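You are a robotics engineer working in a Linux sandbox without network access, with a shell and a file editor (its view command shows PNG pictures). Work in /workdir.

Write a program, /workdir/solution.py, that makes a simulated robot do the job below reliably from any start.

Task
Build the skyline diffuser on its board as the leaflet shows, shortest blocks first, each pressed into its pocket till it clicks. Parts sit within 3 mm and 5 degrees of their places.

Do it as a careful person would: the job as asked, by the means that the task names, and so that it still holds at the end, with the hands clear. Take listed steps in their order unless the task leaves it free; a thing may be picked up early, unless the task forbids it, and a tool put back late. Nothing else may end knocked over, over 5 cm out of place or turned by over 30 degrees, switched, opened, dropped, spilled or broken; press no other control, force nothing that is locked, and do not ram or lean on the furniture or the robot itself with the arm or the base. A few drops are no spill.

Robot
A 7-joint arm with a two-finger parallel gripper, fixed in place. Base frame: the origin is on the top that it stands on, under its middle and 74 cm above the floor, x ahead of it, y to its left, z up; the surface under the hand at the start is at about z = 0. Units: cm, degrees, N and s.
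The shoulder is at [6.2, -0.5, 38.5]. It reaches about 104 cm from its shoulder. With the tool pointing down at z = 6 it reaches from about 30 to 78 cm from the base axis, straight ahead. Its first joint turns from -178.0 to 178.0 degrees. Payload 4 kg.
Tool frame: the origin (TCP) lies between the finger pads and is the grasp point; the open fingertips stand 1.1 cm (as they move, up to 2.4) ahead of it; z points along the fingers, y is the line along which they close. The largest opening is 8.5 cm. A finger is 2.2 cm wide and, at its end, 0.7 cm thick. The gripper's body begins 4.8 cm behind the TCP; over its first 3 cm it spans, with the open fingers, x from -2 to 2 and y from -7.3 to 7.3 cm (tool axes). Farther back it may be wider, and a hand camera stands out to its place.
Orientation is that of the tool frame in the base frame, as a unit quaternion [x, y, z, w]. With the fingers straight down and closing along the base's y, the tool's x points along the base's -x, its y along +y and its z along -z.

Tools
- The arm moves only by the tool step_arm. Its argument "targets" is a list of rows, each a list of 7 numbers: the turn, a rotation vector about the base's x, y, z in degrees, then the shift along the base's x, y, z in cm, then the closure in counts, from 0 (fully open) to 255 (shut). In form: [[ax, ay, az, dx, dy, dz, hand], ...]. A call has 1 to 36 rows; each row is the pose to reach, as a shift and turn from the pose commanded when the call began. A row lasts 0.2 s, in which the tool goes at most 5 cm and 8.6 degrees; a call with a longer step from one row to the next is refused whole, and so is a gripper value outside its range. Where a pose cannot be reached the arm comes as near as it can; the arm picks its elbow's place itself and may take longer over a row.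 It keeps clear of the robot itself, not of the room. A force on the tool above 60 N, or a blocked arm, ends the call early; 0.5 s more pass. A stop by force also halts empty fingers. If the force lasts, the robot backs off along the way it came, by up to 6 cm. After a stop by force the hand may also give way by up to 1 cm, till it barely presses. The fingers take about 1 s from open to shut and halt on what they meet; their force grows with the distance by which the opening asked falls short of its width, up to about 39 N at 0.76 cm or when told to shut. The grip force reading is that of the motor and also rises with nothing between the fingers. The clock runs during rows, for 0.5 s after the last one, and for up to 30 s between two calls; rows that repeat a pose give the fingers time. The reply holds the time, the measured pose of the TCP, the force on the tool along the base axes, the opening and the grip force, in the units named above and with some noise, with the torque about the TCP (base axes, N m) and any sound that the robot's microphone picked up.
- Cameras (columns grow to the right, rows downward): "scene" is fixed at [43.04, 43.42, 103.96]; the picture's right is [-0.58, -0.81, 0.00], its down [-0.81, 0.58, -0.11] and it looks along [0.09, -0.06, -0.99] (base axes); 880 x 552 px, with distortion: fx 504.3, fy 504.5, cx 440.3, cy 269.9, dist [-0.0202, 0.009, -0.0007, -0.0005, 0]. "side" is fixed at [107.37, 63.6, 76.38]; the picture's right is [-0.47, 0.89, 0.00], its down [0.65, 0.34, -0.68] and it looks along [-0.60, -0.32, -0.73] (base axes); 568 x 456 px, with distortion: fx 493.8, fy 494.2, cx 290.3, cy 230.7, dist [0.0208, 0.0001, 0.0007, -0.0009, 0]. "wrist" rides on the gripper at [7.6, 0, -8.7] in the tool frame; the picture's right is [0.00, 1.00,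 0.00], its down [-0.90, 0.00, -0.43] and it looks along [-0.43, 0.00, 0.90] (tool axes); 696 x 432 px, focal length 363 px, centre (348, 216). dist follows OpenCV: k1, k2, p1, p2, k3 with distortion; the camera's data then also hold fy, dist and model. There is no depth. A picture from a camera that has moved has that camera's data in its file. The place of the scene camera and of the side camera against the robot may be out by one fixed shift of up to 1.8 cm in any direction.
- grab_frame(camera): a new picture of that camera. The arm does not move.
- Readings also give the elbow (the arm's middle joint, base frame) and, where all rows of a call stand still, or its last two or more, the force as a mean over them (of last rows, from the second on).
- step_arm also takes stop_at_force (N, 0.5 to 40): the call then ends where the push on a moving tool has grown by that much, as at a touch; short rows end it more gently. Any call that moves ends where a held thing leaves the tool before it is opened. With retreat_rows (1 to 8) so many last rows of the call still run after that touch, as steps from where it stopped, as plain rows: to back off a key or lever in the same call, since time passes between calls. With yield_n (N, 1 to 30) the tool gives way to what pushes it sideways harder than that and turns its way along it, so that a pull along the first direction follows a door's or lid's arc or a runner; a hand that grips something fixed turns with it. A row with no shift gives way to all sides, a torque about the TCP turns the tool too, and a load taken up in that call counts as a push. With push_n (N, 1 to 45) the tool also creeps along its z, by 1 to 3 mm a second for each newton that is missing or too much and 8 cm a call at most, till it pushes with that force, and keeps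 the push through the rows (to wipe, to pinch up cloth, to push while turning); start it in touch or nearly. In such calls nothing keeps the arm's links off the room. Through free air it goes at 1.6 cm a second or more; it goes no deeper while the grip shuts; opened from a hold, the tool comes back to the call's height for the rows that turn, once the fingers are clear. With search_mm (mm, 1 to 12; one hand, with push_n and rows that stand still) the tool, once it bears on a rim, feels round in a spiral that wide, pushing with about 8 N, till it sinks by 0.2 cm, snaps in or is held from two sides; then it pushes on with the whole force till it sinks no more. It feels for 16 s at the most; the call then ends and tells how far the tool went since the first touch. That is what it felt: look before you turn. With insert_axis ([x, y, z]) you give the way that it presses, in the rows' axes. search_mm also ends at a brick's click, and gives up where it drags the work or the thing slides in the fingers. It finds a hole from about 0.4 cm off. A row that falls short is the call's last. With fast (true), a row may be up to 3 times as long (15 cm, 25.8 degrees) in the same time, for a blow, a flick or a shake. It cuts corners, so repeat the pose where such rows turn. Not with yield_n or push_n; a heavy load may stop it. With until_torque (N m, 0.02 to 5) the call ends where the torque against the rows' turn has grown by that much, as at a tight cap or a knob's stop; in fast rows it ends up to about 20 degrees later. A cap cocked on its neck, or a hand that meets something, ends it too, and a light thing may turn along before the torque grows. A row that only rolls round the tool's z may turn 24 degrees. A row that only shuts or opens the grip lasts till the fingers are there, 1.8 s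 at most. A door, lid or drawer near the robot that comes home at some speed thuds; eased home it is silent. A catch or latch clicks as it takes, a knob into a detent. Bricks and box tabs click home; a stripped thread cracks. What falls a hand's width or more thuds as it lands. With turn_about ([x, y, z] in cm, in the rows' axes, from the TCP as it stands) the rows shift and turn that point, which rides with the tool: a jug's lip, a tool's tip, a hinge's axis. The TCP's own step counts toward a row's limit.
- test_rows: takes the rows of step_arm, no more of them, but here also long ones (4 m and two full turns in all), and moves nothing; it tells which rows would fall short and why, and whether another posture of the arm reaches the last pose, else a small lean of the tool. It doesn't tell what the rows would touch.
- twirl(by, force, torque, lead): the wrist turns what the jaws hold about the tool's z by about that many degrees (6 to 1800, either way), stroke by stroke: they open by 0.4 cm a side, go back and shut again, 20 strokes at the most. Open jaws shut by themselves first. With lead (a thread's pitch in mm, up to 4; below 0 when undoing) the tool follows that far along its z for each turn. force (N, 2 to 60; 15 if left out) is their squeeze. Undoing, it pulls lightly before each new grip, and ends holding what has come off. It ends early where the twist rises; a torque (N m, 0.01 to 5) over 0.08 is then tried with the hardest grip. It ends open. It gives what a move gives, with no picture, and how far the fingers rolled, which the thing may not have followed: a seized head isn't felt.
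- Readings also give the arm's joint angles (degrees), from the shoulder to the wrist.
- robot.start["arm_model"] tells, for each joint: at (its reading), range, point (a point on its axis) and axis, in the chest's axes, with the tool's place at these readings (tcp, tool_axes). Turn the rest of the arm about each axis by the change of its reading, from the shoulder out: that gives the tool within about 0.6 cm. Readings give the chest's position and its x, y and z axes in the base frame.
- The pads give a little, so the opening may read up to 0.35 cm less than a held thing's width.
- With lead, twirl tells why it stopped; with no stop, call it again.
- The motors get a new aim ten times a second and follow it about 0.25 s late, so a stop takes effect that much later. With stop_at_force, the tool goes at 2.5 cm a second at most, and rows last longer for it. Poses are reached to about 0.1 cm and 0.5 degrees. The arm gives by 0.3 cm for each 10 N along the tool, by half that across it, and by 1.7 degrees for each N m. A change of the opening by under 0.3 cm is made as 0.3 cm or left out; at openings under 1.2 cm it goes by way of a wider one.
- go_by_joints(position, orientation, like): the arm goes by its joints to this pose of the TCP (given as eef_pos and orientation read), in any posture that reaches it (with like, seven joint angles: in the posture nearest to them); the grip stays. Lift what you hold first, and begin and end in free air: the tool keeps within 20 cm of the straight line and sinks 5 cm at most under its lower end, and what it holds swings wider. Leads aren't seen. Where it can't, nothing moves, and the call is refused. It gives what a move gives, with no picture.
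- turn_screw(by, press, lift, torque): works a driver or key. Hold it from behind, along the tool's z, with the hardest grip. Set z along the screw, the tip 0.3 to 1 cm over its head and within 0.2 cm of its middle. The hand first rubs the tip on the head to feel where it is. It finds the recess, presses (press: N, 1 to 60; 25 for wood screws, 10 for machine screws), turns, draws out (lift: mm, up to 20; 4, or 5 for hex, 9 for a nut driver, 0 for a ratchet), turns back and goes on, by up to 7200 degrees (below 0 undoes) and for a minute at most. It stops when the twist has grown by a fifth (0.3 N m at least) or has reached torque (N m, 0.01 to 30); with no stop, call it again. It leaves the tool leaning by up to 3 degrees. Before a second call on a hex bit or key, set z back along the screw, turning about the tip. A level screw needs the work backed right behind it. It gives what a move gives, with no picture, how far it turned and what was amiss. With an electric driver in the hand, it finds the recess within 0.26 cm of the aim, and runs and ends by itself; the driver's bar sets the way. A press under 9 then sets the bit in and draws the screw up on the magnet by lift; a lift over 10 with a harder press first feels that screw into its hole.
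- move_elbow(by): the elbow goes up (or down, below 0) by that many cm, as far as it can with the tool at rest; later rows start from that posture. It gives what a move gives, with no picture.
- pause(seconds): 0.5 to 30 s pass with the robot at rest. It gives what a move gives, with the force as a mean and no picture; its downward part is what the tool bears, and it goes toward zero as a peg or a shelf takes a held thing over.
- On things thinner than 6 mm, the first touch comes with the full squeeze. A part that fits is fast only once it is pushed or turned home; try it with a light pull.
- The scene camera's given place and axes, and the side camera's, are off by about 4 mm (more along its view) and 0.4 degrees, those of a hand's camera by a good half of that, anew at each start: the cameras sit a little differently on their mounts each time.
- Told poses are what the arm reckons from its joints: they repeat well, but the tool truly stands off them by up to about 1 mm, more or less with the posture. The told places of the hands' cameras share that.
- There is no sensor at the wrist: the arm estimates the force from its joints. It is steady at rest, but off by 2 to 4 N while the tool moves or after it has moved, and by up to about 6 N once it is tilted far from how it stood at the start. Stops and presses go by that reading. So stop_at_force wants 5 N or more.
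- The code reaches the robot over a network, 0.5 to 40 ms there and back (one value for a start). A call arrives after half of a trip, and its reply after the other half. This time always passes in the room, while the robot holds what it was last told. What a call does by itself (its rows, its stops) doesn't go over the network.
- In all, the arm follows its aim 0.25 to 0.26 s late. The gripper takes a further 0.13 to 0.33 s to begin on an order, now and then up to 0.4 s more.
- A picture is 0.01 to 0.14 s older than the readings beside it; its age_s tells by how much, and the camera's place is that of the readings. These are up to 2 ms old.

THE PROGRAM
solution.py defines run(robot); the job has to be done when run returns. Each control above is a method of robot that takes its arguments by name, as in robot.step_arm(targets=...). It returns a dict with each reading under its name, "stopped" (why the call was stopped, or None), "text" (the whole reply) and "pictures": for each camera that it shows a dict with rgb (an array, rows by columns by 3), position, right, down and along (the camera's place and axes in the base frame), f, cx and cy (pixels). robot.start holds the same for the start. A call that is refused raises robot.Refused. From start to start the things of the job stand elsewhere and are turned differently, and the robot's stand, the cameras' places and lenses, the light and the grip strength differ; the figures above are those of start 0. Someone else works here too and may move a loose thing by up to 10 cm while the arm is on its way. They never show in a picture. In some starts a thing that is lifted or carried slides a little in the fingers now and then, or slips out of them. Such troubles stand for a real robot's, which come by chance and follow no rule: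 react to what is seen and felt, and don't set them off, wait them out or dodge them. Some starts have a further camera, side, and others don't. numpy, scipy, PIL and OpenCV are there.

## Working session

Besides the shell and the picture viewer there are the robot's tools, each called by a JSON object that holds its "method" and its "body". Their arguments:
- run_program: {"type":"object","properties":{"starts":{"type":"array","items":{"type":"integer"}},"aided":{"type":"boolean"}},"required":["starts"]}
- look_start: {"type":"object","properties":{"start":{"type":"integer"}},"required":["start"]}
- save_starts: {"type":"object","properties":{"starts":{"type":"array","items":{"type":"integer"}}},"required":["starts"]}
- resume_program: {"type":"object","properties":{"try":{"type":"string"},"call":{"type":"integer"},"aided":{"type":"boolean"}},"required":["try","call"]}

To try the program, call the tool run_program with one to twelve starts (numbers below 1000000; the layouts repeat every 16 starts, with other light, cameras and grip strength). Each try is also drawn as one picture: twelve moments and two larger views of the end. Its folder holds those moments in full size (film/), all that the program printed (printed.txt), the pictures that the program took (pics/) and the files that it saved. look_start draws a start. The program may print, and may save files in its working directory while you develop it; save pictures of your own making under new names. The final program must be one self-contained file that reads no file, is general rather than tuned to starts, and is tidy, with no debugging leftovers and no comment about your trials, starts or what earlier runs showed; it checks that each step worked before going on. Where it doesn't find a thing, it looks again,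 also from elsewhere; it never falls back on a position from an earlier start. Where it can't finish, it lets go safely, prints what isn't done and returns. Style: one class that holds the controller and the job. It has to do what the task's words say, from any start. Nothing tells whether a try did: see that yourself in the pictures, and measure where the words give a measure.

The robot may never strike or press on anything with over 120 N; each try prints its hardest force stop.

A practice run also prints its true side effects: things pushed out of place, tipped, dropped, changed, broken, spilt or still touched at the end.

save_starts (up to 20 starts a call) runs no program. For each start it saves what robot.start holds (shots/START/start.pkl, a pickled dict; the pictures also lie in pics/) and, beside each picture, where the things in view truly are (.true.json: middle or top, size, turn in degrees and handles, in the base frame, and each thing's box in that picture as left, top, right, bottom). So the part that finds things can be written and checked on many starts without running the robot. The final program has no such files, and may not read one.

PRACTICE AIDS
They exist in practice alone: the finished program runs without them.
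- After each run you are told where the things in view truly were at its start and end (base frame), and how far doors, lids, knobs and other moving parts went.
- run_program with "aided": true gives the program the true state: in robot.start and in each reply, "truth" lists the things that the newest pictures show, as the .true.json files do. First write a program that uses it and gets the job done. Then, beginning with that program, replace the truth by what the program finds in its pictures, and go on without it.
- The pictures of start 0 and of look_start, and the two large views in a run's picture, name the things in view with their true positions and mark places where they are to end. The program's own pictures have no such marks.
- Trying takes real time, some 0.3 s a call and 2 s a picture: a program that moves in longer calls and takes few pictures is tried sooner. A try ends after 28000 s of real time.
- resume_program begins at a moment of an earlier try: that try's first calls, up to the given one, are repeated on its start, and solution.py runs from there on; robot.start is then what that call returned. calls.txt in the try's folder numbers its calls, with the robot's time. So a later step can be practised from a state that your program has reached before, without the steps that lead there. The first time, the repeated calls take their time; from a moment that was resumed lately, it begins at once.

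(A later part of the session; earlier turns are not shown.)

{"method": "run_program", "body": {"starts": [209,210,212,214,216,217,219,220,222], "aided": true}}

```text
start 209: the program ran to its end; ended at 1093 s after 660 calls; force stops 0; side effects: none; picture: runs/012_start209/film.png
truly, at the start (base frame, cm): diffuser board middle [44.1, -36.6, 2.2], turned 130.0 degrees; yellow block middle [45.3, -13.2, 1.8], turned 146.0 degrees; yellow block middle [71.2, -41.7, 1.8], turned -75.0 degrees; yellow block middle [27.6, -15.0, 1.8], turned 163.0 degrees; yellow block middle [42.8, -58.8, 1.8], turned 152.0 degrees; teal block middle [56.8, -44.7, 3.0], turned 127.0 degrees; teal block middle [22.5, -18.9, 3.0], turned 142.0 degrees; teal block middle [27.1, -43.7, 3.0], turned 103.0 degrees; red block middle [62.6, -39.7, 4.3], turned 113.0 degrees; red block middle [54.1, -50.7, 4.3], turned 140.0 degrees; red block middle [35.6, -23.3, 4.3], turned 128.0 degrees; red block middle [53.0, -61.6, 1.9], turned -98.0 degrees; black block middle [32.8, -7.6, 5.5], turned 117.0 degrees; black block middle [62.6, -50.9, 5.5], turned 143.0 degrees; black block middle [30.4, -28.1, 5.5], turned -168.0 degrees; black block middle [19.5, -26.2, 5.5], turned 124.0 degrees
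truly, at the end (base frame, cm): diffuser board middle [44.1, -36.6, 2.2], turned 130.0 degrees; yellow block middle [41.2, -31.2, 5.1], turned 130.0 degrees; yellow block middle [46.3, -37.4, 5.1], turned 130.0 degrees; yellow block middle [52.0, -37.9, 5.1], turned -50.0 degrees; yellow block middle [40.2, -42.5, 5.1], turned -140.0 degrees; teal block middle [46.8, -31.7, 6.3], turned 40.0 degrees; teal block middle [45.9, -43.0, 6.3], turned 40.0 degrees; teal block middle [35.1, -36.4, 6.3], turned 130.0 degrees; red block middle [38.1, -33.8, 7.6], turned 130.0 degrees; red block middle [43.8, -34.3, 7.6], turned 130.0 degrees; red block middle [42.8, -45.6, 7.6], turned 130.0 degrees; red block middle [49.4, -34.8, 7.6], turned 130.0 degrees; black block middle [43.3, -39.9, 8.8], turned 130.0 degrees; black block middle [48.9, -40.4, 8.8], turned -140.0 degrees; black block middle [37.6, -39.5, 8.8], turned -50.0 degrees; black block middle [44.3, -28.7, 8.8], turned 130.0 degrees
BOARD [ 43.92 -36.56] [ 0.2   0.2   0.4   0.33 -0.35 -0.1 ] 1.0 6 t 43.1
STOCK 15 views 6 cpu 10 [('r', [52.2, -65.8, 1.9], -0.0)] t 43.1
    [102] stopped in row 5: the held thing left the tool; the commanded pose is now the measured one  F=[-2.3, -1.4, 0.0]  z=16.43
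Looking again: the yellow block slipped out of the fingers.
STOCK 15 views 3 cpu 4 [('r', [52.2, -65.8, 1.9], -0.0)] t 198.1
    [198]  thud F=[-2.5, -0.5, -0.3]  z=17.71
    [199] the held thing left the tool; the commanded pose is now the measured one  F=[-2.4, -0.4, -0.2]  z=17.7
Looking again: the teal block slipped out of the fingers.
STOCK 15 views 3 cpu 5 [('r', [52.2, -65.8, 1.9], -0.0)] t 363.9
    [357] stopped in row 3: the held thing left the tool; the commanded pose is now the measured one  F=[0.6, 0.0, -0.3]  z=11.26
Looking again: the red block slipped out of the fingers.
STOCK 15 views 3 cpu 2 [('r', [52.2, -65.8, 1.9], -0.0)] t 608.1
    [526] the held thing left the tool; the commanded pose is now the measured one  F=[-2.6, -1.7, -0.7]  z=24.96
Looking again: the black block slipped out of the fingers.
    [527]  thud F=[-1.0, -0.7, -0.4]  z=30.94
STOCK 15 views 3 cpu 1 [('b', [76.9, -55.5, 1.9], 0.0)] t 890.3
    [563] SEARCH stopped in row 5: it sank and bears again, or is held from two sides; the commanded pose is now the measured one  F=[-1.9, -1.1, 1.5] [0.1, -0.12, -0.68] z=13.58
The diffuser is built.
END t 1093.5 calls 660 seated 15

start 210: the program ran to its end; ended at 1133 s after 657 calls; force stops 0; side effects: none; picture: runs/012_start210/film.png
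truly, at the start (base frame, cm): diffuser board middle [43.2, 37.1, 2.2], turned -132.0 degrees; yellow block middle [16.5, 38.5, 1.8], turned -59.0 degrees; yellow block middle [42.6, 67.5, 1.8], turned 118.0 degrees; yellow block middle [24.9, 17.8, 1.8], turned -115.0 degrees; yellow block middle [60.1, 40.8, 1.8], turned -141.0 degrees; teal block middle [48.2, 54.4, 3.0], turned -172.0 degrees; teal block middle [24.5, 31.7, 3.0], turned -117.0 degrees; teal block middle [37.6, 19.0, 3.0], turned -114.0 degrees; red block middle [35.2, 58.8, 4.3], turned -137.0 degrees; red block middle [55.0, 51.7, 4.3], turned -112.0 degrees; red block middle [23.3, 43.7, 4.3], turned -151.0 degrees; red block middle [65.1, 48.9, 1.9], turned -174.0 degrees; black block middle [14.5, 23.3, 5.5], turned -148.0 degrees; black block middle [52.4, 59.8, 5.5], turned -143.0 degrees; black block middle [31.5, 26.6, 1.9], turned -175.0 degrees; black block middle [29.1, 12.6, 5.5], turned -147.0 degrees
truly, at the end (base frame, cm): diffuser board middle [43.2, 37.1, 2.2], turned -132.0 degrees; yellow block middle [49.6, 34.0, 5.1], turned 48.0 degrees; yellow block middle [43.7, 39.4, 5.1], turned 138.0 degrees; yellow block middle [43.4, 45.0, 5.1], turned 138.0 degrees; yellow block middle [38.3, 33.5, 5.1], turned -132.0 degrees; teal block middle [49.3, 39.6, 6.3], turned -42.0 degrees; teal block middle [44.2, 28.1, 6.3], turned -42.0 degrees; teal block middle [38.0, 39.1, 6.3], turned 137.0 degrees; red block middle [52.3, 36.9, 7.6], turned -132.0 degrees; red block middle [41.0, 36.4, 7.6], turned 138.0 degrees; red block middle [41.2, 30.8, 7.6], turned -132.0 degrees; red block middle [40.7, 42.1, 7.6], turned -133.0 degrees; black block middle [46.6, 36.7, 8.8],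 turned -42.0 degrees; black block middle [35.3, 36.2, 8.8], turned -132.0 degrees; black block middle [46.4, 42.3, 8.8], turned -43.0 degrees; black block middle [46.9, 31.0, 8.8], turned -42.0 degrees
    [1] stopped in row 3: the arm was blocked (arm near the robot's body); the commanded pose is now the measured one  F=[1.6, -0.5, -1.0]  z=34.91
BOARD [43.15 37.1 ] [ 0.12 -0.   -0.57  0.14 -0.1   0.23] 1.0 6 t 40.7
INSPECT black [37.72 28.01  5.63] 1 29
STOCK 15 views 11 cpu 30 [('b', [25.9, 26.0, 1.9], -0.0), ('r', [60.7, 48.5, 1.9], 0.0)] t 107.9
    [66]   F=[-1.7, -3.2, 32.9]  z=9.22
    [130]   F=[-4.0, -2.5, 28.2]  z=9.23
    [304] stopped in row 3: the held thing left the tool; the commanded pose is now the measured one  F=[2.7, 0.5, -0.5]  z=11.64
Looking again: the red block slipped out of the fingers.
INSPECT black [34.86 30.57  6.47] 0 324
STOCK 15 views 6 cpu 7 [('b', [25.9, 26.0, 1.9], 0.0), ('r', [60.8, 48.5, 1.9], 0.0)] t 577.5
The diffuser is built.
END t 1132.6 calls 657 seated 15

start 212: the program ran to its end; ended at 846 s after 519 calls; force stops 0; side effects: none; picture: runs/012_start212/film.png
truly, at the start (base frame, cm): diffuser board middle [26.3, -46.2, 2.2], turned 137.0 degrees; yellow block middle [21.3, -28.3, 1.8], turned 1.0 degrees; yellow block middle [57.0, -53.8, 1.8], turned 134.0 degrees; yellow block middle [16.0, -23.9, 1.8], turned 130.0 degrees; yellow block middle [30.9, -62.9, 1.8], turned -98.0 degrees; teal block middle [43.9, -40.9, 3.0], turned 136.0 degrees; teal block middle [11.2, -29.7, 3.0], turned 162.0 degrees; teal block middle [9.0, -41.7, 3.0], turned 135.0 degrees; red block middle [52.2, -43.6, 4.3], turned 157.0 degrees; red block middle [43.3, -63.0, 4.3], turned 101.0 degrees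; red block middle [32.2, -29.9, 4.3], turned 150.0 degrees; red block middle [37.6, -68.6, 4.3], turned 121.0 degrees; black block middle [24.3, -16.9, 5.5], turned 142.0 degrees; black block middle [48.7, -55.4, 5.5], turned 128.0 degrees; black block middle [17.3, -36.0, 5.5], turned 137.0 degrees; black block middle [6.1, -34.7, 5.5], turned 125.0 degrees
truly, at the end (base frame, cm): diffuser board middle [26.3, -46.2, 2.2], turned 137.0 degrees; yellow block middle [23.2, -52.6, 5.1], turned 137.0 degrees; yellow block middle [34.2, -46.4, 5.1], turned 47.0 degrees; yellow block middle [28.6, -46.7, 5.1], turned -43.0 degrees; yellow block middle [22.7, -41.3, 5.1], turned -133.0 degrees; teal block middle [28.4, -41.0, 6.3], turned 47.0 degrees; teal block middle [28.8, -52.3, 6.3], turned -43.0 degrees; teal block middle [17.3, -47.2, 6.3], turned 137.0 degrees; red block middle [20.0, -44.2, 7.6], turned 138.0 degrees; red block middle [26.1, -55.3, 7.6], turned -133.0 degrees; red block middle [25.6, -44.0, 7.6], turned 48.0 degrees; red block middle [31.3, -43.7, 7.6], turned 47.0 degrees; black block middle [31.5, -49.4, 8.8], turned 47.0 degrees; black block middle [25.9, -49.6, 8.8], turned -133.0 degrees; black block middle [25.4, -38.3, 8.8], turned 137.0 degrees; black block middle [20.2, -49.9, 8.8], turned -133.0 degrees
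BOARD [ 26.37 -46.23] [-0.24 -0.14 -0.17 -0.03  0.14 -0.15] 1.0 6 t 43.0
STOCK 15 views 6 cpu 8 [] t 43.0
The diffuser is built.
END t 845.9 calls 519 seated 15

start 214: the program ran to its end; ended at 602 s after 334 calls; force stops 0; side effects: df block6 on the floor; picture: runs/012_start214/film.png
truly, at the start (base frame, cm): diffuser board middle [55.9, -6.0, 2.2], turned -177.0 degrees; yellow block middle [48.7, 9.2, 1.8], turned -74.0 degrees; yellow block middle [75.3, 7.1, 1.8], turned 171.0 degrees; yellow block middle [29.8, 1.1, 1.8], turned 172.0 degrees; yellow block middle [71.7, -14.9, 1.8], turned -175.0 degrees; teal block middle [73.0, -0.1, 3.0], turned 155.0 degrees; teal block middle [29.4, -10.2, 1.9], turned 126.0 degrees; teal block middle [40.2, -19.3, 3.0], turned 154.0 degrees; red block middle [62.0, 11.8, 4.3], turned 173.0 degrees; red block middle [72.9, -7.9, 4.3], turned -177.0 degrees; red block middle [40.6, 0.2, 4.3], turned -177.0 degrees; red block middle [82.5, -13.3, 4.3], turned -172.0 degrees; black block middle [29.5, 9.2, 5.5], turned 175.0 degrees; black block middle [79.1, -1.8, 5.5], turned 175.0 degrees; black block middle [41.8, -8.4, 5.5], turned 173.0 degrees; black block middle [30.9, -19.2, 5.5], turned 153.0 degrees
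truly, at the end (base frame, cm): diffuser board middle [55.9, -6.0, 2.2], turned -177.0 degrees; yellow block middle [49.8, -5.2, 5.1], turned -87.0 degrees; yellow block middle [57.8, -4.7, 5.1], turned -177.0 degrees; yellow block middle [61.6, -0.5, 5.1], turned 93.0 degrees; yellow block middle [58.3, -12.7, 5.1], turned 3.0 degrees; teal block middle [50.3, -13.2, 6.3], turned -177.0 degrees; teal block middle [41.6, 140.1, -71.0], turned 118.0 degrees; teal block middle [53.6, -1.0, 6.3], turned 93.0 degrees; red block middle [62.0, 11.8, 4.3], turned 173.0 degrees; red block middle [72.9, -7.9, 4.3], turned -177.0 degrees; red block middle [40.6, 0.2, 4.3], turned -177.0 degrees; red block middle [82.5, -13.3, 4.3], turned -172.0 degrees; black block middle [29.5, 9.2, 5.5], turned 175.0 degrees; black block middle [79.1, -1.8, 5.5], turned 175.0 degrees; black block middle [41.8, -8.4, 5.5], turned 173.0 degrees; black block middle [71.6, 0.9, 5.5], turned 180.0 degrees
BOARD [56.01 -6.1 ] [ 0.09  0.39 -0.05 -0.03  0.11  0.22] 1.0 6 t 43.5
INSPECT teal [ 30.91 -10.82   3.55] 0 29
STOCK 15 views 9 cpu 10 [('t', [27.7, -7.8, 1.9], -0.0)] t 84.2
    [291] the held thing left the tool; the commanded pose is now the measured one thud F=[0.0, -0.1, -1.2]  z=20.39
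Looking again: the teal block slipped out of the fingers.
STOCK 15 views 3 cpu 4 [('t', [51.4, 10.6, 1.9], 0.0)] t 549.0
    [323] the held thing left the tool; the commanded pose is now the measured one thud, thud F=[-0.3, 0.3, 0.6]  z=20.2
Looking again: the teal block slipped out of the fingers.
Traceback (most recent call last):
  File "solution.py", line 1535, in run
    try: b.build()
         ~~~~~~~^^
  File "solution.py", line 1451, in build
    stage()
    ~~~~~^^
  File "solution.py", line 1432, in work
    self.recover()
    ~~~~~~~~~~~~^^
  File "solution.py", line 1423, in recover
    self.survey()
    ~~~~~~~~~~~^^
  File "solution.py", line 1017, in survey
    self.take_stock(views)
    ~~~~~~~~~~~~~~~^^^^^^^
  File "solution.py", line 1501, in g
    t = time.process_time(); r = f(s, *a, **kw); after(s, r, time.process_time() - t, *a, **kw); return r
                                 ~^^^^^^^^^^^^^
  File "solution.py", line 979, in take_stock
    spot = self.spot_stray(colour, views, [spot for paint, spot in inspected if paint == colour])
  File "solution.py", line 702, in spot_stray
    spots = self.painted_spots(colour, views, votes, np.arange(2, 18))[0]
            ~~~~~~~~~~~~~~~~~~^^^^^^^^^^^^^^^^^^^^^^^^^^^^^^^^^^^^^^^^
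  File "solution.py", line 665, in painted_spots
    good = good[distance_to(spots[good], self.room_boxes() + self.solids()).min(1) > 1]
                ~~~~~~~~~~~^^^^^^^^^^^^^^^^^^^^^^^^^^^^^^^^^^^^^^^^^^^^^^^^
  File "solution.py", line 111, in distance_to
    local = (points @ axes).reshape(points.shape[:-1] + (-1, 3)) - origins
            ~~~~~~~~~~~~~~~~~~~~~~~^^^^^^^^^^^^^^^^^^^^^^^^^^^^^
ValueError: cannot reshape array of size 0 into shape (0,newaxis,3)
END t 602.4 calls 334 seated 6

start 216: the program ran to its end; ended at 876 s after 531 calls; force stops 0; side effects: none; picture: runs/012_start216/film.png
truly, at the start (base frame, cm): diffuser board middle [63.2, -6.4, 2.2], turned 179.0 degrees; yellow block middle [49.0, 13.2, 1.8], turned -78.0 degrees; yellow block middle [81.4, 7.8, 1.8], turned -146.0 degrees; yellow block middle [34.7, 2.0, 1.8], turned -172.0 degrees; yellow block middle [81.1, -14.4, 1.8], turned 159.0 degrees; teal block middle [78.7, -0.9, 3.0], turned 167.0 degrees; teal block middle [42.3, -6.7, 3.0], turned 179.0 degrees; teal block middle [48.5, -14.4, 3.0], turned 171.0 degrees; red block middle [73.8, 10.2, 4.3], turned 169.0 degrees; red block middle [77.2, -6.9, 4.3], turned -173.0 degrees; red block middle [44.4, -0.7, 4.3], turned -166.0 degrees; red block middle [79.8, -22.7, 4.3], turned -171.0 degrees; black block middle [38.2, 12.0, 5.5], turned -177.0 degrees; black block middle [86.8, 0.2, 5.5], turned 160.0 degrees; black block middle [49.7, -7.8, 5.5], turned 175.0 degrees; black block middle [38.8, -14.4, 5.5], turned -163.0 degrees
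truly, at the end (base frame, cm): diffuser board middle [63.2, -6.4, 2.2], turned 179.0 degrees; yellow block middle [57.2, -5.1, 5.1], turned -91.0 degrees; yellow block middle [69.3, -1.3, 5.1], turned 179.0 degrees; yellow block middle [65.0, -13.2, 5.1], turned -91.0 degrees; yellow block middle [65.2, -5.2, 5.1], turned 179.0 degrees; teal block middle [57.0, -13.1, 6.3], turned 89.0 degrees; teal block middle [69.1, -9.3, 6.3], turned -1.0 degrees; teal block middle [61.3, -1.2, 6.3], turned 89.0 degrees; red block middle [61.2, -5.2, 7.6], turned 88.0 degrees; red block middle [69.0, -13.3, 7.6], turned -91.0 degrees; red block middle [57.1, -9.1, 7.6], turned 179.0 degrees; red block middle [65.3, -1.2, 7.6], turned 89.0 degrees; black block middle [57.3, -1.1, 8.8], turned 179.0 degrees; black block middle [69.2, -5.3, 8.8], turned 89.0 degrees; black block middle [65.1, -9.2, 8.8], turned -91.0 degrees; black block middle [61.0, -13.2, 8.8], turned -91.0 degrees
BOARD [63.06 -6.41] [ 0.01  0.07 -0.31 -0.21  0.21  0.33] 1.0 6 t 44.9
STOCK 15 views 6 cpu 9 [] t 44.9
Looking again: the teal block or a neighbour is not where it was.
STOCK 15 views 4 cpu 5 [] t 287.2
The diffuser is built.
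END t 875.5 calls 531 seated 15

start 217: the program ran to its end; ended at 872 s after 534 calls; force stops 0; side effects: none; picture: runs/012_start217/film.png
truly, at the start (base frame, cm): diffuser board middle [59.1, -8.3, 2.2], turned -178.0 degrees; yellow block middle [46.4, 6.7, 1.8], turned 158.0 degrees; yellow block middle [80.9, 4.9, 1.8], turned 174.0 degrees; yellow block middle [33.5, -5.0, 1.8], turned -172.0 degrees; yellow block middle [76.9, -20.3, 1.8], turned 178.0 degrees; teal block middle [75.3, -4.1, 3.0], turned 149.0 degrees; teal block middle [38.3, -12.6, 3.0], turned -166.0 degrees; teal block middle [41.3, -20.2, 3.0], turned -174.0 degrees; red block middle [73.5, 2.1, 4.3], turned 175.0 degrees; red block middle [73.2, -12.1, 4.3], turned -159.0 degrees; red block middle [45.4, -7.1, 4.3], turned -175.0 degrees; red block middle [85.6, -19.6, 4.3], turned 161.0 degrees; black block middle [36.2, 3.5, 5.5], turned -167.0 degrees; black block middle [84.8, -5.8, 5.5], turned 167.0 degrees; black block middle [45.0, -13.8, 5.5], turned -171.0 degrees; black block middle [33.2, -19.1, 5.5], turned -159.0 degrees
truly, at the end (base frame, cm): diffuser board middle [59.1, -8.3, 2.2], turned -178.0 degrees; yellow block middle [53.0, -7.4, 5.1], turned -177.0 degrees; yellow block middle [61.0, -7.1, 5.1], turned -178.0 degrees; yellow block middle [61.3, -15.0, 5.1], turned 2.0 degrees; yellow block middle [64.8, -2.9, 5.1], turned 92.0 degrees; teal block middle [65.2, -10.9, 6.3], turned -178.0 degrees; teal block middle [56.9, -3.2, 6.3], turned 92.0 degrees; teal block middle [53.4, -15.4, 6.3], turned -178.0 degrees; red block middle [53.2, -11.4, 7.6], turned -178.0 degrees; red block middle [65.3, -14.9, 7.6],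 turned -88.0 degrees; red block middle [57.0, -7.2, 7.6], turned -178.0 degrees; red block middle [60.9, -3.1, 7.6], turned 93.0 degrees; black block middle [61.2, -11.0, 8.8], turned -88.0 degrees; black block middle [65.0, -6.9, 8.8], turned 92.0 degrees; black block middle [52.9, -3.4, 8.8], turned -178.0 degrees; black block middle [57.3, -15.2, 8.8], turned -87.0 degrees
BOARD [59.05 -8.13] [ 0.07  0.12  0.11  0.1   0.15 -0.06] 1.0 6 t 44.3
STOCK 15 views 6 cpu 10 [] t 44.3
    [431] stopped in row 3: the held thing left the tool; the commanded pose is now the measured one  F=[0.0, -0.6, 1.4]  z=13.7
Looking again: the black block slipped out of the fingers.
STOCK 15 views 3 cpu 1 [] t 723.9
The diffuser is built.
END t 872.4 calls 534 seated 15

start 219: the program ran to its end; ended at 871 s after 535 calls; force stops 0; side effects: none; picture: runs/012_start219/film.png
truly, at the start (base frame, cm): diffuser board middle [25.0, -46.0, 2.2], turned 127.0 degrees; yellow block middle [29.0, -19.5, 1.8], turned 3.0 degrees; yellow block middle [50.0, -51.0, 1.8], turned 155.0 degrees; yellow block middle [19.4, -21.4, 1.8], turned 134.0 degrees; yellow block middle [31.9, -64.3, 1.8], turned 155.0 degrees; teal block middle [43.5, -37.3, 3.0], turned 139.0 degrees; teal block middle [11.6, -28.3, 3.0], turned 141.0 degrees; teal block middle [6.8, -42.3, 3.0], turned 136.0 degrees; red block middle [51.8, -42.1, 4.3], turned 117.0 degrees; red block middle [38.9, -57.9, 4.3], turned 137.0 degrees; red block middle [21.9, -28.5, 4.3], turned 139.0 degrees; red block middle [42.9, -65.0, 4.3], turned 103.0 degrees; black block middle [23.1, -16.4, 5.5], turned 144.0 degrees; black block middle [47.8, -57.6, 5.5], turned 123.0 degrees; black block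 middle [15.9, -34.4, 5.5], turned 129.0 degrees; black block middle [6.0, -33.2, 5.5], turned 140.0 degrees
truly, at the end (base frame, cm): diffuser board middle [25.0, -46.0, 2.2], turned 127.0 degrees; yellow block middle [32.8, -47.6, 5.1], turned -143.0 degrees; yellow block middle [20.8, -51.6, 5.1], turned -53.0 degrees; yellow block middle [27.2, -46.8, 5.1], turned 37.0 degrees; yellow block middle [22.3, -40.4, 5.1], turned -143.0 degrees; teal block middle [27.9, -41.2, 6.3], turned 37.0 degrees; teal block middle [26.4, -52.4, 6.3], turned -143.0 degrees; teal block middle [15.9, -45.2, 6.3], turned 127.0 degrees; red block middle [24.7, -43.6, 7.6], turned 37.0 degrees; red block middle [19.1, -42.8, 7.6], turned 127.0 degrees; red block middle [23.2, -54.8, 7.6], turned -53.0 degrees; red block middle [30.3, -44.4, 7.6], turned 37.0 degrees; black block middle [24.0, -49.2, 8.8], turned -143.0 degrees; black block middle [18.4, -48.4, 8.8], turned -143.0 degrees; black block middle [25.5, -38.0, 8.8], turned 127.0 degrees; black block middle [29.6, -50.0, 8.8], turned 127.0 degrees
BOARD [ 25.26 -46.1 ] [ 0.16  0.   -0.39  0.1   0.1   0.09] 1.0 6 t 40.3
STOCK 15 views 6 cpu 10 [] t 40.3
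The diffuser is built.
END t 871.0 calls 535 seated 15

start 220: the program ran to its end; ended at 974 s after 584 calls; force stops 0; side effects: none; picture: runs/012_start220/film.png
truly, at the start (base frame, cm): diffuser board middle [61.0, -0.4, 2.2], turned -180.0 degrees; yellow block middle [47.4, 13.9, 1.8], turned -178.0 degrees; yellow block middle [77.6, 4.4, 1.8], turned -2.0 degrees; yellow block middle [46.7, 7.7, 1.8], turned 171.0 degrees; yellow block middle [74.8, -15.1, 1.8], turned 146.0 degrees; teal block middle [68.3, 16.0, 3.0], turned 160.0 degrees; teal block middle [39.0, -12.8, 3.0], turned 157.0 degrees; teal block middle [46.9, -15.2, 3.0], turned -165.0 degrees; red block middle [78.2, 15.6, 4.3], turned -166.0 degrees; red block middle [83.2, -3.9, 4.3], turned -164.0 degrees; red block middle [54.7, 15.9, 4.3], turned 173.0 degrees; red block middle [85.3, -17.4, 4.3], turned -163.0 degrees; black block middle [38.5, 14.0, 5.5], turned -137.0 degrees; black block middle [74.4, -3.7, 5.5], turned -179.0 degrees; black block middle [47.8, -3.7, 1.9], turned -62.0 degrees; black block middle [31.7, -2.6, 5.5], turned 155.0 degrees
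truly, at the end (base frame, cm): diffuser board middle [61.0, -0.4, 2.2], turned -180.0 degrees; yellow block middle [67.0, 4.8, 5.1], turned 90.0 degrees; yellow block middle [63.0, 0.8, 5.1], turned -180.0 degrees; yellow block middle [63.0, -7.2, 5.1], turned -180.0 degrees; yellow block middle [55.0, 0.8, 5.1], turned 180.0 degrees; teal block middle [67.0, -3.2, 6.3], turned 180.0 degrees; teal block middle [59.0, 4.8, 6.3], turned 90.0 degrees; teal block middle [55.0, -7.2, 6.3], turned -180.0 degrees; red block middle [59.0, 0.8, 7.6], turned 90.0 degrees; red block middle [63.0, 4.8, 7.6], turned -180.0 degrees; red block middle [55.0, -3.2, 7.6], turned -180.0 degrees; red block middle [67.0, -7.2, 7.6], turned 90.0 degrees; black block middle [55.0, 4.8, 8.8], turned 180.0 degrees; black block middle [59.0, -7.2, 8.8], turned -90.0 degrees; black block middle [67.0, 0.8, 8.8], turned -180.0 degrees; black block middle [63.0, -3.2, 8.8], turned 0.0 degrees
BOARD [60.89 -0.32] [-0.11  0.19  0.    0.02  0.19 -0.3 ] 0.99 6 t 44.1
STOCK 15 views 6 cpu 7 [('b', [50.0, -8.7, 1.9], -0.0)] t 44.1
    [199]   F=[-6.1, 2.4, 17.9]  z=9.23
    [304]   F=[-5.4, 1.7, 30.3]  z=14.23
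    [499] stopped in row 4: the held thing left the tool; the commanded pose is now the measured one  F=[-1.5, 1.6, -0.4]  z=20.82
Looking again: the black block slipped out of the fingers.
INSPECT black [36.71 10.44  6.07] 0 519
STOCK 15 views 6 cpu 3 [('b', [39.3, 10.8, 1.9], 0.0)] t 865.0
The diffuser is built.
END t 974.1 calls 584 seated 15

start 222: the program ran to its end; ended at 1043 s after 598 calls; force stops 0; side effects: none; picture: runs/012_start222/film.png
truly, at the start (base frame, cm): diffuser board middle [59.3, -11.1, 2.2], turned -178.0 degrees; yellow block middle [49.9, 7.8, 1.8], turned 25.0 degrees; yellow block middle [87.1, 5.2, 1.8], turned -66.0 degrees; yellow block middle [33.6, -12.2, 1.8], turned 154.0 degrees; yellow block middle [74.7, -24.3, 1.8], turned -161.0 degrees; teal block middle [64.0, 5.3, 1.9], turned 87.0 degrees; teal block middle [44.1, -3.9, 3.0], turned 175.0 degrees; teal block middle [43.9, -21.2, 3.0], turned 164.0 degrees; red block middle [78.1, 1.4, 4.3], turned -175.0 degrees; red block middle [73.7, -12.9, 4.3], turned 160.0 degrees; red block middle [56.7, 5.3, 4.3], turned -179.0 degrees; red block middle [86.7, -21.7, 4.3], turned -156.0 degrees; black block middle [40.0, 4.7, 5.5], turned -147.0 degrees; black block middle [82.3, -5.9, 5.5], turned 158.0 degrees; black block middle [45.3, -11.6, 5.5], turned -172.0 degrees; black block middle [34.3, -18.9, 5.5], turned -178.0 degrees
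truly, at the end (base frame, cm): diffuser board middle [59.4, -11.1, 2.2], turned -178.0 degrees; yellow block middle [53.3, -10.1, 5.1], turned 2.0 degrees; yellow block middle [61.3, -9.8, 5.1], turned -178.0 degrees; yellow block middle [65.1, -5.6, 5.1], turned 2.0 degrees; yellow block middle [61.6, -17.8, 5.1], turned -88.0 degrees; teal block middle [65.5, -13.6, 6.3], turned -88.0 degrees; teal block middle [57.2, -6.0, 6.3], turned 92.0 degrees; teal block middle [53.6, -18.1, 6.3], turned -88.0 degrees; red block middle [61.1, -5.8, 7.6], turned -178.0 degrees; red block middle [57.3, -10.0, 7.6], turned 92.0 degrees; red block middle [53.5, -14.1, 7.6], turned -178.0 degrees; red block middle [65.6, -17.6, 7.6], turned -88.0 degrees; black block middle [53.2, -6.1, 8.8], turned -178.0 degrees; black block middle [65.3, -9.6, 8.8], turned 92.0 degrees; black block middle [57.6, -18.0, 8.8], turned -88.0 degrees; black block middle [61.5, -13.8, 8.8], turned -88.0 degrees
BOARD [ 59.27 -11.01] [-0.15  0.04 -0.21 -0.17 -0.04  0.15] 0.99 6 t 43.9
INSPECT yellow [87.1   4.53  2.38] 0 29
STOCK 15 views 9 cpu 11 [('t', [64.0, 8.4, 1.9], -0.0)] t 86.7
Looking again: the teal block or a neighbour is not where it was.
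INSPECT black [57.2  -2.7   8.57] 0 181
STOCK 15 views 7 cpu 10 [('t', [64.0, 8.5, 2.0], 0.0)] t 353.0
The diffuser is built.
END t 1042.9 calls 598 seated 15
```

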